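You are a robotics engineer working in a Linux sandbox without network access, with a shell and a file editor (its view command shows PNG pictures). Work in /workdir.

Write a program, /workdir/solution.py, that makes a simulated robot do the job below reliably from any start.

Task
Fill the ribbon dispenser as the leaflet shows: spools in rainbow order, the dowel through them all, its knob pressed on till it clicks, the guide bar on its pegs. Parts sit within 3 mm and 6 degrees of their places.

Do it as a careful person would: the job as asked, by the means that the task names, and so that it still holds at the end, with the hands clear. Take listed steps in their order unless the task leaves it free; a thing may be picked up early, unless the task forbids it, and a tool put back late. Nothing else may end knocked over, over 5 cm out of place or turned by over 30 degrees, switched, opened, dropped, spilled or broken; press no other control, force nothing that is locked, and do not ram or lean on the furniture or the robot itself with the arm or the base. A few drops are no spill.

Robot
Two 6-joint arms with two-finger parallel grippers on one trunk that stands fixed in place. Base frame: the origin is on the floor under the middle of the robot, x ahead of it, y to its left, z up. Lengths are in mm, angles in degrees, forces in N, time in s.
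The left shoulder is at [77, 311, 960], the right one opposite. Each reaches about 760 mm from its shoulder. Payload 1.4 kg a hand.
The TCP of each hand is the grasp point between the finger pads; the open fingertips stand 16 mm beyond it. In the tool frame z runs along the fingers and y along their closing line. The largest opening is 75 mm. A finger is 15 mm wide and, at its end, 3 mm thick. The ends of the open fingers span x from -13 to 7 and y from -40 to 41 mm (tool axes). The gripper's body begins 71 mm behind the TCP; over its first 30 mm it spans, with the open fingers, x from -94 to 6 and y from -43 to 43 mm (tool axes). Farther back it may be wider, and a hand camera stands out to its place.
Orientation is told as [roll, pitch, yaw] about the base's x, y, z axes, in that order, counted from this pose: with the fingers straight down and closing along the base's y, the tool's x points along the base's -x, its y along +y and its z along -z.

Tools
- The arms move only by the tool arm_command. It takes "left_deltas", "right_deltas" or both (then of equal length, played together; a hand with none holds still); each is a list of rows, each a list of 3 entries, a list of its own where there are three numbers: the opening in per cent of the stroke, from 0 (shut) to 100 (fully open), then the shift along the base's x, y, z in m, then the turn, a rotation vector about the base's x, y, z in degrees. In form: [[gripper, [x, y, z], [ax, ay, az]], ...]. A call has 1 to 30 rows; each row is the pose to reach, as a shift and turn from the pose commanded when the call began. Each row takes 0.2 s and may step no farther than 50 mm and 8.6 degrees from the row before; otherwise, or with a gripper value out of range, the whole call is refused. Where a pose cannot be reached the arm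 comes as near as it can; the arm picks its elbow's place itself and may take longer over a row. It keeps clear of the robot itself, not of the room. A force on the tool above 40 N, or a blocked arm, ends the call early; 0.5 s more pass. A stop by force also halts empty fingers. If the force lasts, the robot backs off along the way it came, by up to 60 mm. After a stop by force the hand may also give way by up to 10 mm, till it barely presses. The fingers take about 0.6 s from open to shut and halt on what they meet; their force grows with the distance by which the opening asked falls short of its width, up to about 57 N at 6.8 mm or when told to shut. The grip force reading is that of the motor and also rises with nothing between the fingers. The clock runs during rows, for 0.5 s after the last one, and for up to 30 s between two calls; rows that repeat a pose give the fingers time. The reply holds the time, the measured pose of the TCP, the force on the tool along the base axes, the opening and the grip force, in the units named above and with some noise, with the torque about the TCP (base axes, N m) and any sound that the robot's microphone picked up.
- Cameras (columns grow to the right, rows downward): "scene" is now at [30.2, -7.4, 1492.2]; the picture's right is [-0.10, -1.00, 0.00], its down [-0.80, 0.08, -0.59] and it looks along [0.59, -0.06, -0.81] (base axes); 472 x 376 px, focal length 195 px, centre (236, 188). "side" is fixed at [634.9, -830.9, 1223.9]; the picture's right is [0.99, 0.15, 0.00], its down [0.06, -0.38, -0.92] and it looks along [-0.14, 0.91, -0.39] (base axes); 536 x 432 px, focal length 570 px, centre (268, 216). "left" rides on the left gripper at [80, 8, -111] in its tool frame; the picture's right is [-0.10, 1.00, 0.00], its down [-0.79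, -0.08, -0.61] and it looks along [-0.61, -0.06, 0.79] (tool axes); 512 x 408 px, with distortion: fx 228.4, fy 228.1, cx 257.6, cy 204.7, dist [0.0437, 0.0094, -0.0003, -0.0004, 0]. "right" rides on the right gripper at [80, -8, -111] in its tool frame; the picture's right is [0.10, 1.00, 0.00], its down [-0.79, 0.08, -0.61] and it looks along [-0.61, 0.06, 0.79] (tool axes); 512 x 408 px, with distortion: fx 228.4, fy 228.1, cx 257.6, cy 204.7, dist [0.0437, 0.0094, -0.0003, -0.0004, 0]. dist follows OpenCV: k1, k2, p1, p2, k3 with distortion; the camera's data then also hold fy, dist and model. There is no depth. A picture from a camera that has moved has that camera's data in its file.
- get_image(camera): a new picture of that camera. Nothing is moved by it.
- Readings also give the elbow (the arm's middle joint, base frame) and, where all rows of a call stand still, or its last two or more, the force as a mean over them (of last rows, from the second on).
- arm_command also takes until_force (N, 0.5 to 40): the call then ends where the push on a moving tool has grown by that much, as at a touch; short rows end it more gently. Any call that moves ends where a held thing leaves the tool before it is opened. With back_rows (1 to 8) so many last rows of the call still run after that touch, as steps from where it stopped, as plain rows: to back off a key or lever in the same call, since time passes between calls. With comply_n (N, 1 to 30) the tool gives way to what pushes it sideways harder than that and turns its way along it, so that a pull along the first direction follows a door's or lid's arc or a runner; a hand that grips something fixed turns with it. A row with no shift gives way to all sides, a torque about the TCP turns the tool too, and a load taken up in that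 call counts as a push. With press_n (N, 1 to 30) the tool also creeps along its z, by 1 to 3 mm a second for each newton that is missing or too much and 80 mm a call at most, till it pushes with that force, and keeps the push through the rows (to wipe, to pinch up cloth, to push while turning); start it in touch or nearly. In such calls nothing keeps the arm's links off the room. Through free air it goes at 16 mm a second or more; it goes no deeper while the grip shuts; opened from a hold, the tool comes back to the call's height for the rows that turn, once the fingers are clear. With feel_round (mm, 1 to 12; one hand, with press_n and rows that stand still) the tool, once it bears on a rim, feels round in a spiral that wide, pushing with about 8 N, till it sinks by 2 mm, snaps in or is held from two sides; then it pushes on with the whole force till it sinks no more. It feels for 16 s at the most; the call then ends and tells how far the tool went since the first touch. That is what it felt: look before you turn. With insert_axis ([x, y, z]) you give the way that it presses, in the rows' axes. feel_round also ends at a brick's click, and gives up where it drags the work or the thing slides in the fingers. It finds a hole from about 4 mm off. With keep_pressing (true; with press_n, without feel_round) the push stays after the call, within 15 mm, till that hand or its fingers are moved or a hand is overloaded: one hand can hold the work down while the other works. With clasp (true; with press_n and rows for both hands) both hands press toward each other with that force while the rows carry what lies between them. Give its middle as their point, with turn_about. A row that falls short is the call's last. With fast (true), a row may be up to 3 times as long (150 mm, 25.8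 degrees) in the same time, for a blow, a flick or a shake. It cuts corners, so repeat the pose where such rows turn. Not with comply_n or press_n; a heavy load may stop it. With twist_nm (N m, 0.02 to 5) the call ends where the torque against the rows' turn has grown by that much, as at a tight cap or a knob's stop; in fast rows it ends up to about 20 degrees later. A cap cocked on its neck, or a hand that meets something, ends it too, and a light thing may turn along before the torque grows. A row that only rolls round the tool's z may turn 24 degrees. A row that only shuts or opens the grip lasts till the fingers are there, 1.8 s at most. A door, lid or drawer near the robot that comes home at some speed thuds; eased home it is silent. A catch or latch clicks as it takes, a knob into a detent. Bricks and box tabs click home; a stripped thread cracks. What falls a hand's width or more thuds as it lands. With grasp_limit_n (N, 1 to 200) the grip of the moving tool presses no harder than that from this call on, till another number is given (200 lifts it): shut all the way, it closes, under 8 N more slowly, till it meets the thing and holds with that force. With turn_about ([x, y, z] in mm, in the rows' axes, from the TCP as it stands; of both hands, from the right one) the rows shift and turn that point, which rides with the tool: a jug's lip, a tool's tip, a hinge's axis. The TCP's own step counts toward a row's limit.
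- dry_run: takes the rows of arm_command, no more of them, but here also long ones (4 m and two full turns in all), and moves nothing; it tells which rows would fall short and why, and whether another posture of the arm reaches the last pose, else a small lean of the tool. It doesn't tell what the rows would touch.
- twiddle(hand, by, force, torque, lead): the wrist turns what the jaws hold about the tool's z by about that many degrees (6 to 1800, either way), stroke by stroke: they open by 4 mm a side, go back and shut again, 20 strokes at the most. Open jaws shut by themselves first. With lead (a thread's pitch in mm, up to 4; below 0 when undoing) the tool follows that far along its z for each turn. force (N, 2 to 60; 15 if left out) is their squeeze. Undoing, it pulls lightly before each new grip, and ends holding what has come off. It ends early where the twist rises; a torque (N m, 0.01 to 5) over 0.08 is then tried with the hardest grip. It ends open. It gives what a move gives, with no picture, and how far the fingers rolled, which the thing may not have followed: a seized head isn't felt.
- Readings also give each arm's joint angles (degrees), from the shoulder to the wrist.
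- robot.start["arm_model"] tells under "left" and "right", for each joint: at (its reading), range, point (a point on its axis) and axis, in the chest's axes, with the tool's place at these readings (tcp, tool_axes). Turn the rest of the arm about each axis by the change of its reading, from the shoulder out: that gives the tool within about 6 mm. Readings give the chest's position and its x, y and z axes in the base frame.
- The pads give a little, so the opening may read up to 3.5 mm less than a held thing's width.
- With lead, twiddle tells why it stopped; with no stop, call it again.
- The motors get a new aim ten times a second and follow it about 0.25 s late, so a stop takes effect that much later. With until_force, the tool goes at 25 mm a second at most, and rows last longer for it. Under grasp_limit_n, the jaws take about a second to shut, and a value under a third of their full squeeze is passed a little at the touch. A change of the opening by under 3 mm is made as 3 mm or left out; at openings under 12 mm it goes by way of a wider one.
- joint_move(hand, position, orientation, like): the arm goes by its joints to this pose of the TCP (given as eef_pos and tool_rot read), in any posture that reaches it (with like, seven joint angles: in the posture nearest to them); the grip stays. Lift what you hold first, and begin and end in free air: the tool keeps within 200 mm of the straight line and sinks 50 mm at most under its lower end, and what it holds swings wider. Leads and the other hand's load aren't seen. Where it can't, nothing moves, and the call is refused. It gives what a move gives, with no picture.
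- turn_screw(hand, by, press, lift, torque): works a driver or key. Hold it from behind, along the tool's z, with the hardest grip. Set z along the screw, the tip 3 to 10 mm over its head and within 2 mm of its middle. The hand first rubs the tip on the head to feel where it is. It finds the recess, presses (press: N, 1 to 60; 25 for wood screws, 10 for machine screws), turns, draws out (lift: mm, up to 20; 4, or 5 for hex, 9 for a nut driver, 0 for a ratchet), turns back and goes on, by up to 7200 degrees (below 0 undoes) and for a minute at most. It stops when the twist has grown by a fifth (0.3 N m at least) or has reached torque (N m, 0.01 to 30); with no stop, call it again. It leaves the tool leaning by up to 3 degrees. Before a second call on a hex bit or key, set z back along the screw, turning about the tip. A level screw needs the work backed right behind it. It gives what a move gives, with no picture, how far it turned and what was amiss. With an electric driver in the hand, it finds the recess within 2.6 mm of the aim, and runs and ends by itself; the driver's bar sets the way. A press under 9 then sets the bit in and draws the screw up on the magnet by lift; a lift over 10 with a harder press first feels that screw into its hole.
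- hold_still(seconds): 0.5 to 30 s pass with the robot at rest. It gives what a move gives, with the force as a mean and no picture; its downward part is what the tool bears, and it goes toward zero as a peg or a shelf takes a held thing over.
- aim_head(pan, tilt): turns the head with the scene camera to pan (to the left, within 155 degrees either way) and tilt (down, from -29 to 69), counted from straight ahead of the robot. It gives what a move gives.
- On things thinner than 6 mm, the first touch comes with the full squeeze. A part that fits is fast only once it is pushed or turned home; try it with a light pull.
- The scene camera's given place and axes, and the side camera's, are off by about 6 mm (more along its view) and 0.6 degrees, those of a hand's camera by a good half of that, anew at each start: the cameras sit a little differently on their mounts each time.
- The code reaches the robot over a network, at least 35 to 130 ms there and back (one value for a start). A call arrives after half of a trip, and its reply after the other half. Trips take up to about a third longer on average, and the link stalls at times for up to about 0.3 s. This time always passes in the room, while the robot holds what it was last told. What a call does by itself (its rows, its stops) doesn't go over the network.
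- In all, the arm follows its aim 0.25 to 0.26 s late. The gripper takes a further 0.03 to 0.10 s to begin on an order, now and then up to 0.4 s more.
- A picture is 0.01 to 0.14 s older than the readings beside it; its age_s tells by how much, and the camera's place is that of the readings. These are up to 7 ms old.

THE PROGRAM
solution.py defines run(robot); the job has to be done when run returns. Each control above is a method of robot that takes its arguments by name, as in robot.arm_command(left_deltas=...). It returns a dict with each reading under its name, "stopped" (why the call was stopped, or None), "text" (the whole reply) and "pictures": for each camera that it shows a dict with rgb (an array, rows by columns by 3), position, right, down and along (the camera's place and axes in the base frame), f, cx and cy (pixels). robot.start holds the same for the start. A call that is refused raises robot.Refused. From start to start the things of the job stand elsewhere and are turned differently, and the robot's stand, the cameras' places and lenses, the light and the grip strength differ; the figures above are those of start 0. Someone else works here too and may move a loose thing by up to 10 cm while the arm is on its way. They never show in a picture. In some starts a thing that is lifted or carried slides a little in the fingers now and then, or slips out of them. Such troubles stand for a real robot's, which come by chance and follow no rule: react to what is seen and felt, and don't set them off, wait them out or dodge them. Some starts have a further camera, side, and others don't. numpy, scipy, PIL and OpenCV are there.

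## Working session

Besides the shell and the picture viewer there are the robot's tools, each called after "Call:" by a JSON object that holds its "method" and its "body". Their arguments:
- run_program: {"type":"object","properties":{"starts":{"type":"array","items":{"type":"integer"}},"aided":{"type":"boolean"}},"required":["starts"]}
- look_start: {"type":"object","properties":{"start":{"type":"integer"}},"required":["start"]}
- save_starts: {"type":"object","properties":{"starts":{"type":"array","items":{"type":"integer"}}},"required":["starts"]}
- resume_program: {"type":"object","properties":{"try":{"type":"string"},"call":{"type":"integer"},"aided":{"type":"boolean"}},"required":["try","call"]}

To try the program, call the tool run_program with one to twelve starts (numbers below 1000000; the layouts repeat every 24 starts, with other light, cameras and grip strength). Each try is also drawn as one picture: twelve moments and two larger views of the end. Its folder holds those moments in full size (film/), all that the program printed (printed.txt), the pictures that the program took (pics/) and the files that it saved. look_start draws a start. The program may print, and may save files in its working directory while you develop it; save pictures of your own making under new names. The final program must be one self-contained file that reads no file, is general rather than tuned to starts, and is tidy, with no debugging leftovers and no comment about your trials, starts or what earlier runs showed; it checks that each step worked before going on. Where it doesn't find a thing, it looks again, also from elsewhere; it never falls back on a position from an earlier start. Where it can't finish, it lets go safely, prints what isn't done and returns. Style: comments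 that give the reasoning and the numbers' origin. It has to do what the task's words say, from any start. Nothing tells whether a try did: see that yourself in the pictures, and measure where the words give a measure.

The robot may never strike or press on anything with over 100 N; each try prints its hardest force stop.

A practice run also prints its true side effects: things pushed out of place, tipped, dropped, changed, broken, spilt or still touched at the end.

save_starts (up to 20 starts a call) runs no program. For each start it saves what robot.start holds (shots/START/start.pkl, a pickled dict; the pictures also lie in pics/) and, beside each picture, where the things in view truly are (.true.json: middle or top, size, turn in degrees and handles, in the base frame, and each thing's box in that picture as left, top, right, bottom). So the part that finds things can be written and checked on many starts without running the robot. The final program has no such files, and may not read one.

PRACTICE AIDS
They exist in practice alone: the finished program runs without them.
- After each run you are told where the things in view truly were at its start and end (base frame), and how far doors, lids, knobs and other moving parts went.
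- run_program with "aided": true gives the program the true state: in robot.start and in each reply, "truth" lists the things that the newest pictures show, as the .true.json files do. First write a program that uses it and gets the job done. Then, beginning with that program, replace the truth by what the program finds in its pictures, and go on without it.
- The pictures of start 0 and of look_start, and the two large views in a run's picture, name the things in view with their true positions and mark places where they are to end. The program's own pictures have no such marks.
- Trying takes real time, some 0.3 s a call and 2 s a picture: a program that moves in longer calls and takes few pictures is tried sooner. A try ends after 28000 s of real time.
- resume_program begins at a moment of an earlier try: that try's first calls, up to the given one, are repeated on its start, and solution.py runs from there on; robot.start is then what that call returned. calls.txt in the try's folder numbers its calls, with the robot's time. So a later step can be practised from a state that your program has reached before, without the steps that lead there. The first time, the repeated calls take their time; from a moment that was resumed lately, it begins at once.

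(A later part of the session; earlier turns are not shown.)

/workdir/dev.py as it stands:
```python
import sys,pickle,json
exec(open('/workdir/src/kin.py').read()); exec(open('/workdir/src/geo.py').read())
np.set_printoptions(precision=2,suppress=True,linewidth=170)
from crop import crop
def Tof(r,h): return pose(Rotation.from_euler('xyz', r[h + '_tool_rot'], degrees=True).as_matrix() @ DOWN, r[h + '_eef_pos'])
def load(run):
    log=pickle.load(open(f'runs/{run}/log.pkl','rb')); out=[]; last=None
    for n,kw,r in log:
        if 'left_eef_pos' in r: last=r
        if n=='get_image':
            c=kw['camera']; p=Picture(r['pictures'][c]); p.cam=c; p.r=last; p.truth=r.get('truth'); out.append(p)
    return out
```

```bash
cd /workdir; sed -n 1,290p s/i_job.py
```

```text
# ------------------------------------------------------------------------------------------ job

STEPS = [*RAINBOW, 'dowel', 'knob', 'bar']
# How far the dowel is from home when its tip meets the near end plate, and when the shoulder behind
# the tip meets the near and the far one. The knob meets the tip 12 mm from home, the bar its pegs 10.7.
TIP_MEETS, SHOULDER_MEETS = 196, (184, 10)
SINK = 0.5  # the dowel's play in the end plates' holes


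class Job(Hands):
    """The leaflet's steps."""

    def __init__(self, robot):
        super().__init__(robot)
        self.pressed_at = []  # the cradle's poses at which the knob has been tried

    def off_home(self, name):
        """How many mm and degrees a part is from its place in the cradle."""
        place = inv(HOMES[name]) @ self.world.between('cradle', name)
        tilt = angle(place[:3, 0] * (1 if name in ('dowel', 'knob') else np.sign(place[0, 0])), X)
        return norm(place[:3, 3]), max(tilt, angle(place[:3, 2], Z) if name == 'bar' else 0)

    def in_place(self, name):
        """A spool that isn't down in its slot lies on a divider, which is 19 mm higher. A bar that isn't
        on its pegs lies 10 mm higher, or at least as far aside."""
        world = self.world
        if name != 'bar' and world.carrier('knob') == 'cradle':  # it locks the dowel and the spools in
            return True
        if name == 'knob' or name not in world.parts or world.misses[name] or world.carrier(name) in SIDE:
            return False
        if name == 'bar' and (world.between('cradle', name) - HOMES[name])[2, 3] > 2.5:
            return False
        return (np.array(self.off_home(name)) < {'spool': (6, 9), 'dowel': (2.5, 4), 'bar': (5, 4)}[kind(name)]).all()

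    def seating(self, hand, turning=0):
        """The rating and the best of the load's like poses in the cradle, for the way in which it is held."""
        name, grasp = self.world.load(hand), self.planner.present_grasp(hand)
        ratings, seats = self.planner.settings(hand, name, grasp, [OTHER[hand]], 2, turning)
        return ratings[0], seats[0]

    def seat_for(self, hand, turning=0):
        rating, seat = self.seating(hand, turning)
        if rating == -np.inf:
            raise Failed(f'the {self.world.load(hand)} can not be put in as it is held')
        return seat

    def empty_hands(self, but=None):
        """A dowel that is well into the cradle is left there."""
        for hand in SIDE:
            if self.world.load(hand) in (None, but):
                continue
            if self.world.load(hand) == 'dowel' and self.engagement(hand) > 120:
                self.leave_dowel(hand)
            else:
                self.set_down(hand)

    def pick(self, name, putters=tuple(SIDE)):
        """Gets a part into a hand that can put it in, by way of the table if need be. Returns the hand."""
        self.empty_hands(name)
        for _ in range(3):
            hand = self.world.carrier(name)
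            if hand not in SIDE:
                hand = self.fetch(name, putters)
            if hand in putters and self.seating(hand)[0] > -np.inf:
                return hand
            self.set_down(hand, putters)
        raise Failed(f'no grasp serves to put the {name} in')

    def carrying(self, hand, place):
        """The tool's pose that brings its load to a pose in the cradle's frame."""
        return self.world.pose('cradle') @ place @ self.world.between(self.world.load(hand), hand)

    def doubt_in_cradle(self, name, point):
        """The covariance of a part's point along the cradle's axes."""
        world, axes = self.world, self.world.between('cradle', name)[:3, :3]
        return axes @ world.doubt(lambda x: inv(world.pose('cradle', x)) @ world.pose(name, x) @ shift(point)) @ axes.T

    def least_sure(self, name, point):
        """The direction across the dowel's line, in the cradle's axes, along which a part's point is least sure."""
        return np.r_[0, np.linalg.eigh(self.doubt_in_cradle(name, point)[1:, 1:])[1][:, -1]]

    def watch(self, eye, name, point, on_part, on_cradle, busy, anew=False):
        """The idle hand looks at a fit, across the direction in which a point of the part is least sure, or
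        anew, across its last line of sight. It stays where it is if that will do, and goes elsewhere if the
        picture leaves the fit unsure. Where it has no good view, the busy hand's own camera helps out."""
        world = self.world
        spreads, axes = np.linalg.eigh(self.doubt_in_cradle(name, point))
        axis, weight = axes[:, -1], np.clip(2 * np.sqrt(spreads[-1]) - 0.8, 0, 1.5)
        if anew:
            axis, weight = unit((apply(inv(world.pose('cradle')), world.camera(eye)[:3, 3]) - BORE) * [0, 1, 1]), 2.5
        axis = world.pose('cradle')[:3, :3] @ axis
        groups = [apply(world.pose(name), on_part), apply(world.pose('cradle'), on_cradle)]
        for staying in (-0.3 if anew else 0.45, -0.5, -1):
            def liking(q, rays):
                way = norm(q - world.q[eye])
                return staying * (way < 1 + 20 * (staying < 0)) - way / 800 - weight * (rays @ axis) ** 2

            q, worth = self.viewpoint(eye, groups, 190, liking, busy)
            self.travel(eye, q)
            cameras = [eye, OTHER[eye]] if worth < 0.3 else [eye]
            seen = set.union(*(self.study(self.rig.picture(hand), ('cradle', name)) for hand in cameras))
            if 'cradle' in seen and (name in seen or np.trace(self.doubt_in_cradle(name, point)) < 3 ** 2):
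                return
        self.confirm('cradle', 'cradle' in seen)

    # The spools.

    def lay_spool(self, name):
        world, hand = self.world, self.pick(name)
        seat = self.seat_for(hand)
        # On the way down it keeps to the middle between the end plate and its neighbours.
        slot = seat[0, 3]
        walls = [-PLATE[0] - 11.1, PLATE[0] + 11.1] + [HOMES[spool][0, 3] for spool in RAINBOW if self.in_place(spool)]
        left, right = (min([34] + [side * (wall - slot) for wall in walls if side * (wall - slot) > 0])
                       for side in (-1, 1))
        aside = (right - left) / 2

        def goal(x=aside, z=BORE[2] + 64):
            return self.carrying(hand, moved(seat, [x, 0, z - seat[2, 3]]))

        self.approach(hand, 'cradle', goal)
        seat = self.seat_for(hand, 0.01)  # now that the grip has been seen
        if norm(turn_of(inv(world.tool(hand)) @ goal())) > 20:
            self.come(hand, goal())
        self.slide(hand, goal(aside, BORE[2] + 25))
        self.look(hand, 'cradle', name)
        if abs(aside) > 1:
            self.slide(hand, goal(0, BORE[2] + 24))
        # Held up more than 13 mm short, it rides on a divider. Lower down it is in its slot, wedged by a
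        # degree or two of tilt, and drops home when it is let go.
        for stroke in (5, 8, 0):
            self.slide(hand, goal(0, seat[2, 3]), 8, 30)
            height = world.between('cradle', name)[2, 3]
            if height < BORE[2] + 13:
                break
            if not stroke:
                raise Failed(f'the {name} spool did not go down into its slot')
            self.rub(hand, goal(0, height), 0 * X, -0.5 * Z, stroke * X, (0, 0))
        drop = (HOMES[name] - world.between('cradle', name))[2, 3]
        world.put(name, 'cradle', moved(world.pose(name), drop * Z), spread(2, 4))
        world.nudge('cradle', 1, 0.5)
        self.release(hand, name, 7)

    # The dowel.

    def dowel_out(self):
        """How far the dowel still has to go."""
        return self.world.between('cradle', 'dowel')[0, 3] - HOMES['dowel'][0, 3]

    def pin_dowel(self):
        """The holes that the dowel has entered leave it only so much play."""
        world, out = self.world, self.dowel_out()
        for x, entered in zip((87, -87), SHOULDER_MEETS):
            def in_hole(state):
                dowel = inv(world.pose('cradle', state)) @ world.pose('dowel', state)
                return shift(-BORE) @ dowel @ shift((x - 102 - out) * X)

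            if out < entered + 9:
                world.pin(in_hole, [1000] + [0.5 if out < entered - 2 else 1.2] * 2)

    def watch_dowel(self, hand, seat, to, anew=False):
        """Looks at the dowel from where the idle hand won't be in the way till it is `to` from home.
        Returns how far out it is."""
        world, out = self.world, self.dowel_out()
        outside = np.outer([1, 0.8, 0.4], -np.clip(out + 5, 14, 204) * X) + 5 * seat[2, :3]
        busy = [world.readings_for(hand, self.carrying(hand, moved(seat, at * X))) for at in (out, to)]
        tops = [[87, 11, 68], [30, 11, 65], [-20, 11, 65]]
        self.watch(OTHER[hand], 'dowel', DOWEL_TIP * X * (out > TIP_MEETS - 3), outside, tops, busy, anew)
        self.pin_dowel()
        return self.dowel_out()

    def start_dowel(self, hand):
        """Puts the tip into the near end plate, where it has 1.5 mm of play all round. If a plain poke misses,
        the fit is looked at from elsewhere, and the tip feels for the hole with less than slides the cradle."""
        world, seat, tip = self.world, self.seat_for(hand), DOWEL_TIP * X

        def goal(out, up=0):
            return self.carrying(hand, moved(seat, [out, 0, up]))

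        self.look(hand, 'dowel')
        self.come(hand, goal(230, 30))
        self.look(hand, 'dowel')
        self.watch_dowel(hand, seat, 200)
        for tried in range(4):
            self.slide(hand, goal(TIP_MEETS + 10), 12, 12)
            for looks in range(3):
                self.look(hand, 'dowel')
                self.watch_dowel(hand, seat, 170, tried > 0 and looks == 0)
                if np.trace(self.doubt_in_cradle('dowel', tip)[1:, 1:]) < 0.9 ** 2:
                    break
            self.slide(hand, goal(TIP_MEETS + 5), 4)
            if tried:
                stroke = apply(turn(90 * (tried - 1) * X), 7 * self.least_sure('dowel', tip))
                self.rub(hand, goal(TIP_MEETS), tip, -0.5 * X, stroke, (0, 1.8, -1.8))
            else:
                self.trim(hand, goal(TIP_MEETS + 5), apply(world.between(hand, 'dowel'), [tip]), 1.5)
            self.slide(hand, goal(TIP_MEETS - 7), 3, 15)
            world.add_doubt('cradle', spread([3, 1.5, 0], [0, 0, 1.5]))
            if self.watch_dowel(hand, seat, 130) < TIP_MEETS - 3:
                return
            world.add_doubt('dowel', spread(0.5, 1))
        raise Failed('the tip did not find the hole')

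    def work_in(self, hand, catch, centring):
        """Works the dowel's square shoulder past the edge that it meets at `catch`. The cradle slides at under 1 N,
        so a plain push would only shove it. A sway that dies away leaves the cradle in line with the dowel;
        then a slow nod under a light push finds the height."""
        before, grip = (catch + 2.5 - self.dowel_out()) * X, self.world.between('dowel', hand)[:3, 3]
        sways = [(2, row(before, (-1) ** i * sway * Z)) for i, sway in enumerate(np.arange(2.4, 0.7, -0.2))] * centring
        nod = [(count, row(before - by * X, tilt * Y, -0.5 * X))
               for count, by, tilt in ((4, 2.5, -1.2), (11, 4, 1.2), (11, 5.5, -1.2), (3, 7, 0))]
        rows, start = course(row(), [(2, row(before)), *sways, (2, row(before)), *nod]), self.world.tool(hand)
        for part in np.split(rows, [-29]):
            self.feel(hand, start, grip, part)

    def push_dowel(self, hand, end):
        """Pushes it in by stages till it is `end` from home. After each stage a look tells whether the
        dowel went in or took the cradle along."""
        world, (near, far) = self.world, SHOULDER_MEETS
        seat = HOMES['dowel'] @ turn(twist_of(world.between('cradle', 'dowel'))[3] * X)
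        stages = (near - 6, near), (125, None), (75, None), (26, None), (far + 5, None), (far - 6, far), (0, None)
        for to, catch in stages:
            to = max(to, end)
            for tried in itertools.count():
                before = self.dowel_out()
                if before < to + (4.5 if to else 1.5):
                    break
                if tried == (4 if catch else 2):
                    if self.engagement(hand) > 120:  # a new grip is free of the twist that may jam it
                        self.leave_dowel(hand)
                    raise Failed(f'the dowel is stuck {before:.0f} mm short')
                if catch or tried:
                    self.work_in(hand, catch or before, bool(catch))
                else:
                    goal = self.carrying(hand, moved(seat, (to or -1) * X))
                    self.slide(hand, goal, min(2 + (before - to) / 8, 8), 15)
                world.add_doubt('cradle', spread([2 + (before - to) / 5, 1.5, 0], [0, 0, 1.5]))
                self.watch_dowel(hand, seat, max(to - 60, 0))

    def leave_dowel(self, hand):
        """Let go, it sinks by its play in the holes."""
        world, out = self.world, self.dowel_out()
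        place = world.pose('cradle') @ moved(HOMES['dowel'], [out, 0, -SINK])
        world.put('dowel', 'cradle', place, spread([1.5, 0.3, 0.3], 0.15 if out < 9 else 1))
        self.let_go(hand, world.opening[hand] + 10)
        self.look(hand, 'dowel')

    def grip_dowel(self, hands, choices, push=0):
        """Grips the dowel that lies in the cradle, fit for a push, by the first choice that serves.
        A choice is some grasps and the motions that are to follow. Returns the hand."""
        world, force = self.world, -push * self.world.pose('cradle')[:3, 0]
        for ease, (grasps, then) in itertools.product(EASES, choices):
            options = []
            for hand in hands:
                ignore = [] if push else [OTHER[hand]]
                ratings, poses = self.planner.takings(hand, 'dowel', grasps, ignore, then, force, ease)
                ratings = ratings - grasps.costs
                options.append((ratings.max(), hand, poses[ratings.argmax()]))
            rating, hand, grasp = max(options, key=lambda option: option[0])
            if rating > -np.inf:
                break
        else:
            self.inspect('dowel')  # it may lie otherwise than is thought
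            raise Failed('no grasp for the dowel in the cradle')
        if not push:
            self.park(OTHER[hand])
        self.close_on(hand, 'dowel', grasps.width, grasp, ease)
        self.hold(hand, 'dowel')
        world.nudge('cradle', 1.5, 1.5)
        self.look(hand, 'cradle')
        self.pin_dowel()
        return hand

    def thread_dowel(self, name):
        """Goes on from wherever the dowel is. Where the fingers that brought it would meet the end plate,
        it is left sticking out, and the next round takes it by its head, or else nearer to that."""
        world, hand = self.world, self.world.carrier(name)
        if hand == 'cradle':
            self.empty_hands()
            self.locate(name)
            gains = [(grasps, self.dowel_out() - self.planner.shortfall(grasps).min()) for grasps in GRASPS[name]]
            hand = self.grip_dowel(SIDE, [(grasps, [(shift(-gain * world.pose('cradle')[:3, 0]), [])])
                                          for grasps, gain in gains if grasps is HEAD or gain > 20])
        elif hand not in SIDE or not self.engagement(hand) or self.dowel_out() > TIP_MEETS - 3:
            hand = self.pick(name)
            self.start_dowel(hand)
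        short = self.planner.shortfall(self.planner.present_grasp(hand))[0]
        self.push_dowel(hand, max(short, 26) if short > 3 else 0)
        self.leave_dowel(hand)
```

```bash
cd /workdir; sed -n 290,540p s/i_job.py; cat s/z_run.py; cat lg.sh
```

```text
    # The cradle.

    def slide_cradle(self, target):
        """Slides it over the table to a pose, by an end plate."""
        world = self.world
        self.empty_hands()
        way = line(world.pose('cradle'), target, 8)
        if self.planner.bar_in_way(way):
            self.set_down(self.fetch('bar', SIDE, way), SIDE, way)
        for ease in EASES:
            rating, hand, grasp = self.planner.sliding(target, (), ease)
            if rating > -np.inf:
                break
        else:
            raise Failed('no grasp for the cradle')
        self.park(OTHER[hand])
        self.close_on(hand, 'cradle', PLATES.width, grasp, ease)
        world.nudge('cradle', 2, 1.5)
        self.look(hand, 'cradle')
        held = world.between('cradle', hand)
        try:
            # The joints trail by 7 mm under the drag; the hand then goes back to where the cradle has got to.
            path = self.path_through(hand, line(world.pose('cradle'), target, 20) @ held)
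            self.go(hand, paced(hand, path, 8, 2.5), 30)
            self.rig.relax(hand)
        finally:
            T = world.tool(hand) @ inv(held)
            flat = turn(turn_of(T) * Z, [*T[:2, 3], TABLE_Z])
            world.put('cradle', 'table', flat, spread([3, 3, 0.05], [0.02, 0.02, 3]))
            self.room.admit('cradle')
            self.look(hand, 'cradle')
            self.let_go(hand, STROKE)
        self.confirm('cradle', self.inspect('cradle'))

    # The knob.

    def knob_out(self, hand):
        """How far the knob still has to go; more than 4 mm aside, it has slipped past the tip.
        Each hand sees how its part stands to the cradle."""
        self.look(hand, 'knob', 'cradle')
        self.look(OTHER[hand], 'cradle')
        off = self.world.between('dowel', 'knob')[:3, 3] + 204 * X
        return abs(off[0]) + 2 * max(norm(off[1:]) - 4, 0)

    def squeeze(self, hand, force):
        """Both hands push toward each other and ease off again. That takes one call, since an arm that still
        presses hard at a call's end counts as blocked."""
        count, push = int(force / 2) + 2, row(push=force * X)
        self.feel_through(hand, self.world.tool(hand), 10 * X, [(count, push), (2, push), (count // 2 + 1, row())])

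    def clicked(self):
        return 'snap' in self.rig.heard or 'click' in self.rig.heard

    def slip_knob_on(self, hand, goal):
        """Once on the tip the knob goes to within 7 mm of home under 3 N and a wobble; off it, it stays 12 mm out."""
        world, phases = self.world, np.arange(16) * np.pi / 4
        wobble = course(row(3 * X, push=1.5 * X), [(16, row(6 * X, push=3 * X)), (3, row(6 * X))])
        wobble[:16, 4:6] = np.linspace(3, 1, 16)[:, None] * np.c_[np.cos(phases), np.sin(phases)]
        for aside in (0, 0, 2.5, -2.5, 4.5, -4.5):
            self.slide(hand, goal(18), 4, 15)
            self.look(hand, 'knob', 'cradle')
            self.pin_dowel()
            touching = goal(12, 0, aside)
            self.hook(hand, touching, 10 * X, 1.2 * X, -Z)
            self.feel(hand, touching, 10 * X, wobble)
            world.nudge('cradle', 1, 0.5)
            if self.knob_out(hand) < 8.5:
                return
            world.nudge('knob', 1, 2)
        raise Failed('the knob did not find the tip')

    def press_knob(self, name):
        """One hand holds the dowel's head, which would else slide out, and the other presses."""
        world = self.world
        hand, place = self.planner.pressing(self.pressed_at)
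        self.pressed_at.append(place)
        if not np.allclose(place, world.pose('cradle')):
            self.slide_cradle(place)
        if self.dowel_out() > 3.5:
            self.fit('dowel')
        other, seat = OTHER[hand], self.seat_for(self.pick(name, [hand]))

        def goal(out, up=0, aside=0):
            return self.carrying(hand, moved(seat, [-out, aside, up - SINK]))

        self.approach(hand, 'cradle', lambda: goal(40, 25), helped=True)  # its own camera may hang low
        self.slide(hand, goal(26))
        self.look(hand, name)
        for _ in range(3):
            on_knob, on_cradle = [12 * X, 7 * X + 11 * seat[2, :3]], [[-102, 11, 41], [-87, 11, 68], [-30, 11, 65]]
            self.watch(other, name, 10 * X, on_knob, on_cradle, [])
            if (doubt := np.sqrt(np.trace(self.doubt_in_cradle(name, 10 * X)))) < 0.7:
                break
        if doubt > 2:
            raise Failed('it can not be seen how the knob is held')
        self.grip_dowel([other], [(HEAD, [])], PRESS)
        try:
            self.look(hand, name)
            self.rig.heard = ''
            self.slip_knob_on(hand, goal)
            for force in (PRESS, 1.25 * PRESS, 1.5 * PRESS):
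                if not self.clicked():
                    self.squeeze(hand, force)
            if not self.clicked() and self.knob_out(hand) > 3:
                raise Failed('the knob does not go home')
            world.put(name, 'cradle', world.pose('cradle') @ HOMES[name], spread(1.5, 2))
            self.let_go(hand, 32)
        finally:
            self.withdraw(hand)
            world.nudge('cradle', 2, 1)
            self.look(other, 'cradle')
            self.leave_dowel(other)

    # The bar.

    def hang_bar(self, hand, touching):
        """Its top tilts away from the spools. A rocking that dies away then works both holes down."""
        rocking = [(2, row(-(3 + i / 2) * Z, (-1) ** i * (1 - i / 10) * np.array([3, 0.7, 0.7]), -1.5 * Z))
                   for i in range(8)]
        self.hook(hand, touching, -10 * Z, -1.2 * Z, Y)
        self.feel(hand, touching, -10 * Z, course(row(2 * (Y - Z), push=-1.5 * Z), rocking + [(3, row(-6 * Z))]))

    def set_bar(self, name):
        world, hand = self.world, self.pick(name)
        seat, holes = self.seat_for(hand), np.array([[-70, 0, 0], [70, 0, 0]])

        def goal(up, aside=0):
            return self.carrying(hand, moved(seat, [aside, 0, up]))

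        def height():
            on_bar, on_cradle = [[x, 0, 10] for x in (-80, -50, 50, 80)], [[x, 11, 68] for x in (-87, 0, 87)]
            self.watch(OTHER[hand], name, holes[0], on_bar, on_cradle, [world.readings_for(hand, goal(0))])
            return (world.between('cradle', name) - HOMES[name])[2, 3]

        self.approach(hand, 'cradle', lambda: goal(60))
        self.slide(hand, goal(16))
        for _ in range(3):
            self.look(hand, name)
            height()
            if np.trace(self.doubt_in_cradle(name, holes[0])) < 0.6 ** 2:
                break
        for aside in (0, 0, 2.5, -2.5, 4, -4):
            self.slide(hand, goal(15), 3, 15)
            self.look(hand, name)
            self.hang_bar(hand, goal(10.7, aside))
            world.nudge('cradle', 2, 1)
            self.look(hand, name)
            if height() < 8:
                break
        else:
            raise Failed('the bar did not find its pegs')
        self.slide(hand, goal(-2), 2, 15)
        world.put(name, 'cradle', world.pose(name), spread(1.5, 2))
        world.nudge('cradle', 2, 1)
        self.release(hand, name, 9)

    # The whole.

    def stand_back(self):
        for hand in [*SIDE] * 2:
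            with contextlib.suppress(*SETBACKS):
                if not self.world.load(hand):
                    self.park(hand)

    def persist(self, what, step, done, rounds=8):
        """Repeats a step till it has worked. Each round starts from what is known then, and from the third on
        with the empty hands out of the way. A grip that has failed twice is given up for a new one."""
        for tried in range(rounds):
            if done():
                return
            if tried > 1:
                self.stand_back()
            try:
                self.locate('cradle')
                if tried and tried % 2 == 0:
                    self.empty_hands()
                step()
            except SETBACKS as why:
                print(f'{what}: {why}')
        if not done():
            raise Failed(f'{what}: given up')

    def fit(self, name):
        ways = {'spool': self.lay_spool, 'dowel': self.thread_dowel, 'knob': self.press_knob, 'bar': self.set_bar}

        def step():
            self.locate(name)
            if not self.in_place(name):
                ways[kind(name)](name)

        self.persist(name, step, lambda: self.in_place(name))
        if name in RAINBOW:
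            self.world.put(name, 'cradle', self.world.pose('cradle') @ HOMES[name], spread([0.6, 0.3, 0.3], 1.5))

    def review(self, names):
        """Looks at the parts till each has been seen or missed."""
        while names:
            if not self.inspect(names[len(names) // 2]):
                self.world.misses[names[len(names) // 2]] = 1
            names = [name for name in names if name not in self.seen and not self.world.misses[name]]

    def begin(self):
        for picture in list(self.rig.pictures.values()):
            self.study(picture)
        self.persist('the parts', lambda: self.search(list(SHAPES)), lambda: all(map(self.world.knows, SHAPES)))

    def fill(self):
        """The dowel will lock the spools in, so they are looked over once more when all six are laid."""
        for name in RAINBOW:
            self.fit(name)
        with contextlib.suppress(*SETBACKS):
            self.review(RAINBOW)
        for name in RAINBOW:
            self.fit(name)

    def close(self):
        stood = self.world.pose('cradle')

        def move_back():
            """Not quite all the way, as the bar may lie close beside the old place."""
            way = line(self.world.pose('cradle'), stood, 21)
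            self.slide_cradle(next(T for T in way if alike(stood, T, 20, 12)))

        self.fit('dowel')
        self.fit('knob')
        try:  # to well within the 50 mm and 30 degrees that a thing may end from its place
            self.persist('moving the cradle back', move_back,
                         lambda: alike(stood, self.world.pose('cradle'), 35, 20), 3)
        except Failed as why:
            print(why)
        self.fit('bar')

    def retire(self):
        """Puts down what is still held and takes both hands away."""
        for _ in range(2):
            with contextlib.suppress(*SETBACKS):
                self.empty_hands()
        for hand in SIDE:
            with contextlib.suppress(*SETBACKS):
                if self.world.load(hand):
                    self.lower(hand)
        self.stand_back()

    def report(self):
        undone = [name for name in STEPS if not self.in_place(name)]
        if 'knob' not in undone and not self.clicked():
            undone.append('knob (it is on, but no click was heard)')
        print('Not done: ' + ', '.join(undone) if undone else 'The dispenser is filled.')


def run(robot):
    job = Job(robot)
    try:
        job.begin()
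        job.fill()
        job.close()
    except SETBACKS as why:
        print(why)
    finally:
        job.retire()
    job.report()
#!/bin/bash
# lg.sh RUN from to [width] : the log's lines of those calls
awk -v a=$2 -v b=$3 '$1+0>=a && $1+0<=b && $2 ~ /s$/' runs/$1/log.txt | grep -av "hardest press of base, trunk or arm so far: [0-9]* N'\]$" | grep -av "search \|viewpoint" | sed -E 's/ +/ /g; s/ \([0-9.]+s\)//; s/\[ /[/g; s/(red|ora|yel|gre|blu|pur) [0-9.]+\/[0-9]+( ![0-9]+)?,? ?//g' | cut -c1-${4:-170}
```

```bash
cd /workdir; cat s/g_grasps.py
```

```text
# --------------------------------------------------------------------------------------- grasps

def product(*stacks):
    """All products of one pose from each stack."""
    stacks = [np.reshape(stack, (-1, 4, 4)) for stack in stacks]
    return functools.reduce(lambda a, b: (a[:, None] @ b).reshape(-1, 4, 4), stacks)


class Grasps:
    """Ways to hold a part that is so wide between the pads: tool poses in its frame, each with a cost."""

    def __init__(self, width, poses, costs):
        self.width, self.poses, self.costs = width, poses, costs


def pinches(width, places, leans, pads, cost=0.0, roll=0):
    """Closing along y on these places, leaning toward x, with these spots (x, z) of the pads, and all that rolled
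    about x. A grip near the fingertips costs, as it leaves less room for a slip."""
    fingers = FINGERS_DOWN @ shift([(-x, 0, -z) for x, z in pads])
    poses = product(turn(roll * X), shift(places), turns(Y, leans), FLIPS, fingers)
    return Grasps(width, poses, cost + np.resize([0.06 * max(z - 7, 0) for _, z in pads], len(poses)))


PRESS = 20.0  # N; the knob clicks at 15 to 17
FLIPS, SPINS = turns(Z, [0, 180]), turns(X, np.arange(0, 360, 7.5))
# The turns that leave a part's look and fit unchanged, in its own frame.
SYMMETRY = {'spool': product(SPINS, FLIPS), 'dowel': SPINS, 'knob': SPINS, 'bar': FLIPS,
            'cradle': np.eye(4)[None]}
# A spool is taken across its diameter and near the fingertips, where they are narrower than it is.
# The dowel is taken by its head or its shaft, and the knob best from behind. The bar's last two grasps
# are for when it has fallen on its side or on its top.
GRASPS = {'spool': [pinches(54, [(0, 0, 0)], range(0, 61, 10), [(-2, 7), (-5, 7), (-2, 10), (-5, 10)])],
          'dowel': [pinches(22, [(2, 0, 0), (5, 0, 0)], range(-60, 61, 10), [(-3, 7), (-3, 10)]),
                    *(pinches(10, [(x, 0, 0)], range(-45, 46, 15), [(-3, 8), (-3, 11)], 0.2)
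                      for x in (-24, -62, -85, -110))],
          'knob': [pinches(22, [(-3, 0, 0)], [-90, -80, -70, -60, *np.arange(-55, -39, 2.5), -35, -30], [(-3, 8)]),
                   pinches(22, [(0, 0, 0)], range(-15, 76, 15), [(-3, 8)], 0.5)],
          'bar': [pinches(16, [(x, 0, 3) for x in (0, 20, 40)], range(-50, 51, 5), [(-3, 9)]),
                  pinches(20, [(0, 0, 5)], range(-45, 46, 15), [(-3, 9)], roll=90),
                  pinches(16, [(0, 0, 5)], range(-45, 46, 15), [(-3, 9)], roll=180)]}
HEAD = GRASPS['dowel'][0]
# The cradle is taken across an end plate, which is 3 mm wider on either side than the spool next to it.
PLATES = pinches(60, [BORE + [x, 0, -3] for x in (-87, 87)], range(-45, 46, 15), [(-3, 8)])
LIFT = [(shift(12 * Z), [])]  # out of its bed
EASES = (0, 2, 5)  # where nothing else is left, the hand may brush a holder, which is light and slides aside
DETOUR = 3.0  # the cost of a grasp after which the part has to be put down and taken anew
BERTH = Shape().box('white', (-150, 150), (-55, 55), (0, 70))  # the cradle with fingers at both ends of the dowel


class Planner:
    """Rates ways to take and to set down a part. A rating of 1 is at ease, and 0 only just possible."""

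    def __init__(self, room):
        self.room, self.world = room, room.world

    def rate(self, hand, T, stages, ignore, ease=0, push=0 * Z):
        """T holds the candidates. A stage is a motion in the base frame, a way back along the fingers,
        the opening, and what may be touched. At T the hand may have to push with some force.
        `ease` gives up so many mm of room, and as many of the 2 degrees that the joints keep in hand."""
        shape, T = T.shape[:-2], T.reshape(-1, 4, 4)
        q = joints_at(hand, T)
        effort = torques(hand, links(hand, q), T[:, :3, 3], push) / STIFFNESS
        left = np.flatnonzero((T[:, 2, 2] < 0.3) & (leeway(q) > -8))
        rating, reserve = np.zeros(len(T)), max(2 - ease, 0)
        if len(left):
            commands = self.world.readings_for(hand, T[left]) + effort[left]
            rating[left] = np.minimum(1, (leeway(commands) - reserve) / 10)
            if push.any():
                rating[left] = np.minimum(rating[left], (platform_gap(hand, commands, 22) + 6) / 5)
            left = left[rating[left] > 0]
        for motion, back, opening, touched in stages:
            if not len(left):
                break
            poses = motion @ T[left] @ shift(-back * Z)
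            rating[left] = np.minimum(rating[left], (leeway(self.world.readings_for(hand, poses)) - reserve) / 10)
            poses, left = poses[rating[left] > 0], left[rating[left] > 0]
            if len(left):
                gap = self.room.clearance(hand, poses, min(opening, STROKE), None, (*touched, *ignore), 6.0)
                rating[left] = np.minimum(rating[left], (gap - 0.8 + ease) / 5)
                left = left[rating[left] > 0]
        # Of about equally easy poses, the one nearest to upright is best, or the one that a push bends least.
        cost = 0.03 * norm(effort) if push.any() else 0.3 * (1 + T[:, 2, 2])
        return np.where(rating > 0, np.sqrt(np.abs(rating)) - cost, -np.inf).reshape(shape)

    def takings(self, hand, name, grasps, ignore, then=LIFT, push=0 * Z, ease=0):
        """For each grasp its best rating, and the tool's pose in the part's frame for that.
        `then` holds the motions that follow, each with what else may be touched."""
        turned, width = SYMMETRY[kind(name)] @ grasps.poses[:, None], grasps.width
        stages = [(np.eye(4), back, width + 6, []) for back in (0, 20, 50)]
        stages += [(motion, 0, width, [name, *touched]) for motion, touched in [(np.eye(4), []), *then]]
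        ratings = self.rate(hand, self.world.pose(name) @ turned, stages, ignore, ease, push)
        return ratings.max(1), turned[np.arange(len(turned)), ratings.argmax(1)]

    @staticmethod
    def leaving(name, width, coming):
        """The stages of bringing a part by way of some offsets, and of letting it go."""
        return ([(np.eye(4), back, width + 5, [name]) for back in (0, 20, 45)] +
                [(shift(by), 0, width, [name]) for by in (0 * Z, *coming)])

    def settings(self, hand, name, grasps, ignore, ease=0, turning=0):
        """For each grasp its best rating, and for that the part's pose in the cradle's frame when it is let go.
        `turning` is the cost of each degree by which the hand would have to turn."""
        cradle, seats, costs = self.world.pose('cradle'), HOMES[name] @ SYMMETRY[kind(name)], 0
        if name in RAINBOW:  # where the lower finger would meet the cradle, a spool may be let go a little early
            seats, costs = product(shift(np.outer([1, 5, 9], Z)), seats), np.repeat([0, 0.15, 0.3], len(seats))
        T = cradle @ seats @ grasps.poses[:, None]
        coming = [(-40, 0, 25), (-26, 0, 0)] if name == 'knob' else [(0, 0, 20), (0, 0, 60)]
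        if name == 'dowel':
            short = self.shortfall(grasps)
            T, costs = moved(T, (short[:, None] * cradle[:3, 0])[:, None]), (0.3 * (short > 0) + short / 250)[:, None]
            coming = [(225 - short.min(), 0, up) for up in (40, 0)]
        stages = self.leaving(name, grasps.width, coming @ cradle[:3, :3].T)
        ratings = self.rate(hand, T, stages, ignore, ease, PRESS * cradle[:3, 0] * (name == 'knob')) - costs
        if turning:
            ratings -= turning * norm(turn_of(inv(self.world.tool(hand)) @ T))
        return ratings.max(1), seats[ratings.argmax(1)]

    @staticmethod
    def shortfall(grasps):
        """How far from home the dowel is when the fingers that hold it come within 4 mm of the end plate."""
        balls = gripper_balls(grasps.width)
        points = apply(grasps.poses, balls[:, :3])
        ahead = np.where(norm(points[..., 1:]) - balls[:, 3] < 34, balls[:, 3] - points[..., 0], -np.inf)
        return np.maximum(0, ahead.max(1) - 10 + 4)

    def present_grasp(self, hand):
        """The pads give, so the opening reads 1.2 mm less than the width of what they hold."""
        return Grasps(round(self.world.opening[hand] + 1.2), self.world.between(self.world.load(hand), hand)[None], 0)

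    def best_grasp(self, name, putters, ease=0, berths=()):
        """The rating, hand, width and tool pose for taking a part that one of the putters is to put in,
        or else out of the way of the cradle's `berths`."""
        options = []
        for hand, grasps in itertools.product(SIDE, GRASPS[kind(name)]):
            takings, poses = self.takings(hand, name, grasps, [OTHER[hand]], ease=ease)
            ratings = takings - DETOUR
            if hand in putters and takings.max() > -np.inf:
                puttings = (self.restings(hand, name, grasps, berths) if len(berths) else
                            self.settings(hand, name, grasps, [OTHER[hand]])[0])
                ratings = np.maximum(ratings, np.minimum(takings, puttings))
            ratings = ratings - grasps.costs
            options.append((ratings.max(), hand, grasps.width, poses[ratings.argmax()]))
        return max(options, key=lambda option: option[0])

    def spots(self, name, berths):
        """Places where a part can lie for a while, with their costs: the empty beds, and the table between
        the parts. They keep off the cradle, also at the poses `berths` that it is going to take."""
        room, random, corners = self.room, self.world.random, SHAPES[name].corners
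        beds = np.reshape([T for bed, T in self.world.beds.items() if kind(bed) == kind(name)], (-1, 4, 4))
        places = [beds[room.spacing(name, beds, [bed + ' bed' for bed in BEDS]) > 8]]
        costs = [np.zeros(len(places[0]))]
        for lie, (rotation, *_) in list(enumerate(LIES[kind(name)]))[name in BEDS:]:
            rest = turn(rotation, (TABLE_Z - apply(turn(rotation), corners)[:, 2].min()) * Z)
            where = np.c_[random.uniform(room.ground.min(0), room.ground.max(0), (4000, 2)), np.zeros(4000)]
            T = turn(random.uniform(0, 360, (4000, 1)) * Z, where) @ rest
            T = T[room.inland(apply(T, corners)).min(1) > -15][:900 if name in ('bar', 'dowel') else 300]
            gaps = [8 + BERTH.distance(apply(inv(berth) @ T, SHAPES[name].skin[::4])).min(1) for berth in berths]
            gap = np.min([room.spacing(name, T), *gaps], 0)
            places.append(T[gap > 8])
            costs.append(0.1 + 0.2 * lie + np.maximum(30 - gap[gap > 8], 0) ** 2 / 900)
        return np.vstack(places), np.concatenate(costs)

    def restings(self, hand, name, grasps, berths):
        """For each grasp its rating for putting the part down as it lies, at the third best of the places."""
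        places, costs = self.spots(name, berths)
        same = places[:, 2, :3] @ self.world.pose(name)[2, :3] > 0.9
        T = product(places[same], SYMMETRY[kind(name)]) @ grasps.poses[:, None]
        ratings = self.rate(hand, T, self.leaving(name, grasps.width, [40 * Z]), [OTHER[hand]])
        ratings = ratings - costs[same].repeat(len(SYMMETRY[kind(name)]))
        return np.sort(np.pad(ratings, [(0, 0), (3, 0)], constant_values=-np.inf))[:, -3]

    def letting_go(self, hand, places):
        """The tool's poses for putting its load down at these places. Where a finger would be under the bar,
        it is let go on its edge, tilted by 24 degrees; from up to 38 it falls the right way.
        Where a fingertip would touch the table first, the part is let go up to 7 mm early."""
        name, balls = self.world.load(hand), gripper_balls(self.present_grasp(hand).width + 5)
        grasp = self.world.between(name, hand)
        tools = places @ grasp
        under = (name == 'bar') & (np.abs(tools[..., 2, 1]) > 0.7)
        tilt = 24 * under * np.sign((np.cross(Z, tools[..., :3, 2]) * places[..., :3, 0]).sum(-1))
        tools = moved(places @ turns(X, tilt), np.multiply.outer(under * (TABLE_Z + 16 - places[..., 2, 3]), Z)) @ grasp
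        lowest = (tools[..., 2, :3] @ balls[:, :3].T - balls[:, 3]).min(-1) + tools[..., 2, 3]
        return moved(tools, np.multiply.outer(np.clip(TABLE_Z + 1 - lowest, 0, 7), Z))

    def resting_place(self, hand, putters, berths):
        """Where a hand can put its load down so that it can best be taken again. To make way for the
        cradle's `berths`, only such a place will do from which it can."""
        name, grasp = self.world.load(hand), self.present_grasp(hand)
        places, costs = self.spots(name, [self.world.pose('cradle'), *berths])
        places = places[:, None] @ SYMMETRY[kind(name)]
        stages = self.leaving(name, grasp.width, [40 * Z])
        ratings = self.rate(hand, self.letting_go(hand, places), stages, [OTHER[hand]], 1)
        places, ratings = places[np.arange(len(places)), ratings.argmax(1)], np.minimum(ratings.max(1), 0.8)
        best, value, order = None, -np.inf, np.argsort(costs - ratings + self.world.random.uniform(0, 0.15, len(costs)))
        for i in [*order[:6], *self.world.random.permutation(order[ratings[order] > -np.inf])[:14]]:
            if ratings[i] - costs[i] > value + 0.5:
                again = Planner(self.room.supposing(name, places[i])).best_grasp(name, putters)[0]
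                worth = min(ratings[i], again if len(berths) else max(again, -2 * DETOUR)) - costs[i]
                if worth > value:
                    best, value = places[i], worth
        if best is None:
            raise Failed(f'no place to put the {name} down')
        return best

    def pressing(self, setbacks):
        """The hand that is to press the knob on, and the cradle's pose at which the other can hold against it.
        Where an arm can't reach, or would bend too far, the cradle is to be slid elsewhere.
        Poses like those of earlier setbacks cost more."""
        room, cradle, grasps, balls = self.room, self.world.pose('cradle'), GRASPS['knob'][0], gripper_balls(28)
        # Only such grasps count as keep 2 mm off the table while the knob stands on its hole.
        roomy = (apply(KNOB_LIES[0] @ grasps.poses, balls[:, :3])[..., 2] - balls[:, 3]).min(1) > -8
        grasps, places = Grasps(grasps.width, grasps.poses[roomy], 0), [(0, cradle, [])]
        for x, y, degrees in itertools.product(range(-35, 141, 35), range(-140, 71, 35), range(-50, 31, 10)):
            T = cradle @ turn(degrees * Z, [x, y, 0])
            if room.inland(T[:3, 3]) > 5 and room.spacing('cradle', T[None], ['bar'])[0] > 10:
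                knob = SHAPES['cradle'].distance(apply(inv(T), self.world.pose('knob')[None, :3, 3]), 100)[0]
                cost = 0.06 + 0.0006 * (np.hypot(x, y) + abs(degrees)) + max(50 - knob, 0) / 200
                cleared = ['bar'] * self.bar_in_way(line(cradle, T, 8))
                places.append((cost + 0.08 * len(cleared), T, cleared))
        places = [(cost + 0.04 * sum(alike(T, old, 25, 9) for old in setbacks), T, gone) for cost, T, gone in places]
        best = -np.inf, None, None
        for cost, T, ignore in sorted(places, key=lambda place: place[0]):
            if best[0] >= 0.23 - cost:  # a rating of 0.23 is ample: the joints then give by 130 mm at most
                break
            planner = Planner(room.supposing('cradle', T))
            for hand in SIDE:
                rating = min(0.23, planner.settings(hand, 'knob', grasps, [OTHER[hand], *ignore])[0].max())
                if rating - cost > best[0]:
                    holds = planner.takings(OTHER[hand], 'dowel', HEAD, [hand, *ignore], [], -PRESS * T[:3, 0])[0]
                    rating = min(rating, holds.max())
                if rating - cost > best[0] and (T is cradle or self.can_slide(T, ignore)):
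                    best = rating - cost, hand, T
        if not best[1]:
            raise Failed('the hands can not reach both ends of the dowel')
        return best[1:]

    def sliding(self, target, ignore=(), ease=0):
        """The rating, hand and tool pose in the cradle's frame for sliding the cradle to a pose."""
        way, options = line(self.world.pose('cradle'), target, 3), []
        for hand in SIDE:
            then = [(T @ inv(way[0]), []) for T in way[1:]]
            ratings, poses = self.takings(hand, 'cradle', PLATES, [OTHER[hand], *ignore], then, ease=ease)
            options.append((ratings.max(), hand, poses[ratings.argmax()]))
        return max(options, key=lambda option: option[0])

    def can_slide(self, target, ignore):
        way = line(self.world.pose('cradle'), target, 8)
        return self.room.spacing('cradle', way[1:], ['bar']).min() > 8 and self.sliding(target, ignore)[0] > 0

    def bar_in_way(self, way):
        """Whether the cradle would draw nearer to the loose bar on a way, and leave no 10 mm for a finger."""
        world = self.world
        if not world.knows('bar'):
            return False
        gaps = SHAPES['cradle'].distance(apply(inv(way) @ world.pose('bar'), SHAPES['bar'].skin)).min(1)
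        return bool(gaps.min() < min(gaps[0] - 0.5, 10))
```

```bash
cd /workdir; cat x/dev.py; cat x/all3.py; cat pl.py; cat find.py | head -60
```

```text
import pickle,time,traceback,os,zlib,base64
np.set_printoptions(precision=2,suppress=True,linewidth=190)
NAMES={'dispenser cradle':'cradle','guide bar':'bar','end knob':'knob','spool dowel':'dowel',**{c+' satin spool':c for c in RAINBOW}}
class Logged:
    def __init__(s,robot):
        s.r=robot; s.start=robot.start; s.Refused=robot.Refused; s.log=[]; s.n=0; s.clock=0; s.truth={}
    def __getattr__(s,n):
        def f(**kw):
            r=getattr(s.r,n)(**kw); s.n+=1; s.clock=r.get('clock',s.clock)
            s.truth.update({NAMES[t['name']]:t for t in r.get('truth',[]) if t['name'] in NAMES})
            s.log.append((s.n,n,kw,{k:v for k,v in r.items() if k!='pictures'})); 
            odd=[l for l in r['text'].split('\n') if l.strip() and not l.startswith(('clock','left','right','chest','head pan'))]
            odd=[l for l in odd if not l.startswith('stops so far')]+[l for l in r['text'].split('\n') if 'out of reach' in l]
            if n=='arm_command' and odd: note('  REPLY',odd)
            return r
        return f
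LOG=[]; LOOKS=[]; STATE={}; T0=time.time()
def note(*a):
    R=STATE['robot']; LOG.append('%3d %5.0fs '%(R.n,R.clock)+' '.join(str(x) for x in a))
def world_state(w): return copy.deepcopy({k:v for k,v in vars(w).items()})
def job_state():
    job=STATE.get('job')
    return copy.deepcopy({'rig':{k:getattr(job.rig,k) for k in('aim','adrift','grip')},'job':{k:v for k,v in vars(job).items() if k not in('world','rig','room','planner')}}) if job else {}
def checkpoint(job,tag):
    st={'world':world_state(job.world),'room':{k:v for k,v in vars(job.room).items() if k!='world'},'rig':{k:v for k,v in vars(job.rig).items() if k not in('world','robot','pictures','reply')},
        'job':{k:v for k,v in vars(job).items() if k not in('world','rig','room','planner')},'n':STATE['robot'].n}
    pickle.dump(st,open(f'cp_{tag}.pkl','wb')); note('CHECKPOINT',tag)
def restore(robot,st):
    job=Job.__new__(Job); w=World.__new__(World); vars(w).update(st['world'])
    job.world=w; job.rig=Rig.__new__(Rig); vars(job.rig).update(st['rig'],world=w,robot=robot,pictures={},reply=robot.start)
    job.room=Room.__new__(Room); vars(job.room).update(st['room'],world=w); job.planner=Planner(job.room); vars(job).update(st['job']); robot.n=st['n']
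    return job
_study=World.study; _accept=World.accept; ACC=[]
def accept(w,hand,name,s):
    ACC.append('%s %.2f/%d%s'%(name[:3],s.share,s.count,'' if (k:=w.learn(hand,name,s)[2])<15 else ' !%.0f'%k)); _accept(w,hand,name,s)
def study(w,p,wanted=()):
    ACC.clear(); raw=p.rgb.astype(np.uint8); t=time.time(); before=world_state(w); seen=_study(w,p,wanted)
    note('look#%d'%len(LOOKS),p.hand[0],wanted or '',', '.join(ACC),*['MISS '+n for n in wanted if n not in seen],*['m:%s%d'%(n,k) for n,k in w.misses.items() if k],'(%.1fs)'%(time.time()-t))
    LOOKS.append(dict(hand=p.hand,png=cv2.imencode('.png',raw)[1],matrix=p.matrix,dist=p.dist,before=before,after=world_state(w),wanted=wanted,truth=dict(STATE['robot'].truth),n=STATE['robot'].n,**job_state())); return seen
World.study=study; World.accept=accept
def traced(cls,name,after=None):
    f=getattr(cls,name)
    def g(s,*a,**k):
        if not after: note(name,*[x for x in a if isinstance(x,(str,int,float,list))])
        r=f(s,*a,**k)
        if after: note(name,*after(s,r,*a,**k))
        return r
    setattr(cls,name,g)
Rig.force=lambda s,hand: np.array(s.reply.get(hand+'_mean force',s.reply[hand+'_wrist_force']))
def terr(w,hand,T):
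    e=twist_of(inv(T)@w.tool(hand)); return [hand[0],'err',(T[:3,:3]@e[:3]).round(1),'%.1f°'%norm(e[3:])]
for n in 'search inspect approach close_on let_go fetch park set_down slide_cradle grip_dowel squeeze'.split(): traced(Job,n)
traced(Job,'slide',lambda s,r,hand,T,*a,**k: terr(s.world,hand,T)+['F',s.rig.force(hand)])
traced(Rig,'shake',lambda s,r,hand,q,*a,**k: [hand[0],'dq',(s.world.q[hand]-q).round(2),(tool_at(hand,s.world.q[hand])-tool_at(hand,q))[:3,3].round(1)])
traced(Rig,'set_grip',lambda s,r,hand,o,**k: [hand[0],o,'->',r])
traced(Job,'seat_for',lambda s,r,hand,*a: [name:=s.world.load(hand),'held',twist_of(s.world.between(hand,name))[:3].round(1),'axis',s.world.between(hand,name)[:3,0].round(2),'seat',r[:3,3].round(0)])
_print=print
def print(*a): _print(*a); note('PRINT',*a)
def run(robot):
    robot=Logged(robot); STATE['robot']=robot; job=None
    try:
        job=restore(robot,pickle.loads(zlib.decompress(base64.b85decode(RESUME)))) if RESUME else Job(robot)
        STATE['job']=job; experiment(job,robot)
    except Exception: print(traceback.format_exc())
    finally:
        if job: checkpoint(job,'end')
        open('log.txt','w').write('\n'.join(LOG)+'\n'); pickle.dump(LOOKS,open('looks.pkl','wb')); pickle.dump(robot.log,open('log.pkl','wb')); pickle.dump(MOVES,open('moves.pkl','wb'))
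        _print('real %.0fs, %d looks, %d calls'%(time.time()-T0,len(LOOKS),robot.n))
MOVES=[]; _command=Rig.command
def command(s,aims,ways,**k):
    r=_command(s,aims,ways,**k); w=s.world
    for h in ways:
        MOVES.append(dict(n=STATE['robot'].n,hand=h,cmd=joints_at(h,aims[h][-1]),rows=len(aims[h]),way=ways[h],q=w.q[h].copy(),load=w.load(h),held=w.between(h,w.load(h)) if w.load(h) else None,path=joints_at(h,aims[h])))
    return r
Rig.command=command
def loadstate(s,hand):
    w=s.world; n=w.load(hand); D=w.between('cradle',n); t=STATE['robot'].truth; out=[n,'at',(apply(D,DOWEL_TIP*X*(n=='dowel'))-HOMES[n][:3,3]+206*X*(n=='dowel')).round(1)]
    if n in t and 'cradle' in t:
        C=turn(t['cradle']['yaw']*Z,[*t['cradle']['centre'][:2],740]); out+=['TRUE',(apply(inv(C),t[n]['centre'])-HOMES[n][:3,3]+(98*X if n=='dowel' else 0)).round(1)]
    return out
traced(Job,'knob_out',lambda s,r,hand: ['%.1f'%r,*loadstate(s,hand)])
traced(Job,'hook',lambda s,r,hand,*a,**k: [hand[0],*loadstate(s,hand)])
traced(Job,'hang_bar',lambda s,r,hand,*a,**k: [hand[0],*loadstate(s,hand)])
traced(Job,'work_in',lambda s,r,hand,*a,**k: [hand[0],*loadstate(s,hand)])
traced(Job,'rub',lambda s,r,hand,T,p,push,stroke,asides: [hand[0],'stroke',stroke.round(1),asides,*loadstate(s,hand)])
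def fitstate(job,r,eye,name,point,*a):
    w=job.world; D=w.between('cradle',name); t=STATE['robot'].truth; out=[name,'out %.1f'%(D[0,3]-HOMES[name][0,3]),'org',(D[:3,3]-HOMES[name][:3,3])[1:].round(1),'tip',(apply(D,point)-HOMES[name][:3,3])[1:].round(1),'sd',np.sqrt(np.diag(job.doubt_in_cradle(name,point))).round(2),'cradle',w.pose('cradle')[:2,3].round(1)]
    if name in t and 'cradle' in t:
        C=turn(t['cradle']['yaw']*Z,[*t['cradle']['centre'][:2],740]); out+=['TRUE',(apply(inv(C),t[name]['centre'])-HOMES[name][:3,3]+(98*X if name=='dowel' else 0)).round(1)]
    return out
traced(Job,'watch',fitstate)
traced(Job,'viewpoint',lambda s,r,hand,pts,*a,**k: [hand[0],'worth %.2f'%r[1],'moves %.0f'%norm(r[0]-s.world.q[hand]),'eye',(apply(s.world.tool(hand,q=r[0]),LENS[hand][:3,3])-np.vstack(pts).mean(0))@s.world.pose('cradle')[:3,:3] if 'cradle' in s.world.parts else ''])
def experiment(job,robot):
    w=job.world
    try:
        if not RESUME: job.begin()
        if w.carrier('dowel')=='table' and not os.environ.get('DONE'): job.fill(); checkpoint(job,'spools')
        job.close()
    except Failed as why: print(why)
    finally: job.retire()
    job.report()
_fit=Job.fit
def fit(s,n):
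    was=s.in_place(n); _fit(s,n)
    if not was and n not in RAINBOW: checkpoint(s,n); print(n,np.round(s.off_home(n),1),'at %.0fs'%STATE['robot'].clock)
Job.fit=fit
from v import *
def state(run,tag='dowel'):
    st=pickle.load(open(f'runs/{run}/cp_{tag}.pkl','rb')); w=World.__new__(World); w.glimpses={}; vars(w).update(st['world']); room=Room.__new__(Room); vars(room).update(st['room'],world=w); return w,room,Planner(room)
"""find.py kind[,kind] [count] : forgets a part and looks for it"""
from v import *
C=pickle.load(open('/tmp/find.pkl','rb'))
for k in sys.argv[1].split(','):
    res=[]; t0=time.time()
    for run,i,n,L in C[k][:int(sys.argv[2]) if len(sys.argv)>2 else 99]:
        w,p=load(L); w.develop(p); T=w.pose(n); m=middle(w,n)
        w.put(n,'table',moved(T,[70,60,0]),spread(30,30)); w.misses[n]=2
        if w.discover(p,n,range(len(LIES[k]))):
            e=norm(middle(w,n)-m); a=angle(w.pose(n)[:3,2],T[:3,2]) if k in('bar','cradle') else angle(w.pose(n)[:3,0]*np.sign(w.pose(n)[:3,0]@T[:3,0]),T[:3,0]); res.append('ok' if e<8 and a<20 else 'WRONG')
            if res[-1]!='ok': print(run[5:],i,n,'wrong by',round(e),round(a))
        else: res.append('miss'); print(run[5:],i,n,'missed') if os.environ.get('V') else 0
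    print(k,{r:res.count(r) for r in set(res)},'%.1fs each'%((time.time()-t0)/len(res)),flush=True)
```

```bash
cd /workdir; export OMP_NUM_THREADS=1; cat v.py | head -40; python3 v.py 026_start132 104,106,107,112 2 1.3 && echo drawn; tail -n 45 runs/026_start132/log.txt | cut -c1-170 | head -5; grep -an "blocked\|leant" runs/026_start132/log.txt | cut -c1-250
```

```text
"""v.py run look,look,... [cols] [scale] : overlays of the logged looks"""
from core import *
def looks(run): return pickle.load(open(sorted(glob.glob(f'runs/{run}*/looks.pkl'),key=len)[0],'rb'))
def load(L,when='after'):
    w=World.__new__(World); w.glimpses={}; vars(w).update(copy.deepcopy(L[when]))
    p=Picture(L['hand'],dict(rgb=cv2.imdecode(L['png'],1),f=1,cx=0,cy=0)); p.matrix,p.dist=L['matrix'],L['dist']
    return w,p
def overlay(L,S=2,when='after'):
    w,p=load(L,when); w.develop(p); return draw(w,p,S,False)
if __name__=='__main__':
    LL=looks(sys.argv[1]); ims=[]
    for k in sys.argv[2].split(','):
        raw=k.endswith('r'); k=int(k.rstrip('r'))
        im=cv2.resize(cv2.imdecode(LL[k]['png'],1)[...,::-1],None,fx=2,fy=2,interpolation=cv2.INTER_CUBIC) if raw else overlay(LL[k])
        if len(sys.argv)>5:
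            x,y,s=map(int,sys.argv[5].split(',')); im=cv2.resize(im[2*y:2*y+int(1.6*s),2*x:2*x+2*s],(1024,816),interpolation=cv2.INTER_CUBIC)
        im=np.ascontiguousarray(im); cv2.putText(im,str(k),(8,36),0,1.2,(0,255,255),2); ims.append(im)
    mont(ims,'pics/g.png',int(sys.argv[3]) if len(sys.argv)>3 else 2,float(sys.argv[4]) if len(sys.argv)>4 else 1.5)
drawn
378   919s set_grip r 30.8 -> 30.7
380   922s   REPLY ['stopped in row 1 (right hand): the arm was blocked (hand on something outside); the commanded pose is now the measured one']
381   924s PRINT knob: the right hand was stopped (stopped in row 1 (right hand): the arm was blocked (hand on something outside); the commanded pose is now the measured 
381   924s CHECKPOINT knob
381   924s PRINT knob [0. 0.] at 924s
306:258   637s   REPLY ['the left forearm leant on something, up to 31 N', 'stopped in row 27 (left hand): the arm was blocked (forearm on something outside); the commanded pose is now the measured one']
307:259   638s PRINT knob: the left hand was stopped (stopped in row 27 (left hand): the arm was blocked (forearm on something outside); the commanded pose is now the measured one)
347:307   746s   REPLY ['the left forearm leant on something, up to 23 N', 'stopped in row 13 (left hand): the arm was blocked (forearm on something outside); the commanded pose is now the measured one']
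348:308   748s PRINT knob: the left hand was stopped (stopped in row 13 (left hand): the arm was blocked (forearm on something outside); the commanded pose is now the measured one)
364:313   765s   REPLY ['the left forearm leant on something, up to 13 N', 'stopped in row 11 (left hand): the arm was blocked (hand on something outside); the commanded pose is now the measured one']
365:314   767s PRINT knob: the left hand was stopped (stopped in row 11 (left hand): the arm was blocked (hand on something outside); the commanded pose is now the measured one)
381:319   790s   REPLY ['the left forearm leant on something, up to 11 N', 'stopped in row 10 (left hand): the arm was blocked (hand on something outside); the commanded pose is now the measured one']
382:320   792s PRINT knob: the left hand was stopped (stopped in row 10 (left hand): the arm was blocked (hand on something outside); the commanded pose is now the measured one)
452:380   922s   REPLY ['stopped in row 1 (right hand): the arm was blocked (hand on something outside); the commanded pose is now the measured one']
453:381   924s PRINT knob: the right hand was stopped (stopped in row 1 (right hand): the arm was blocked (hand on something outside); the commanded pose is now the measured one)
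```

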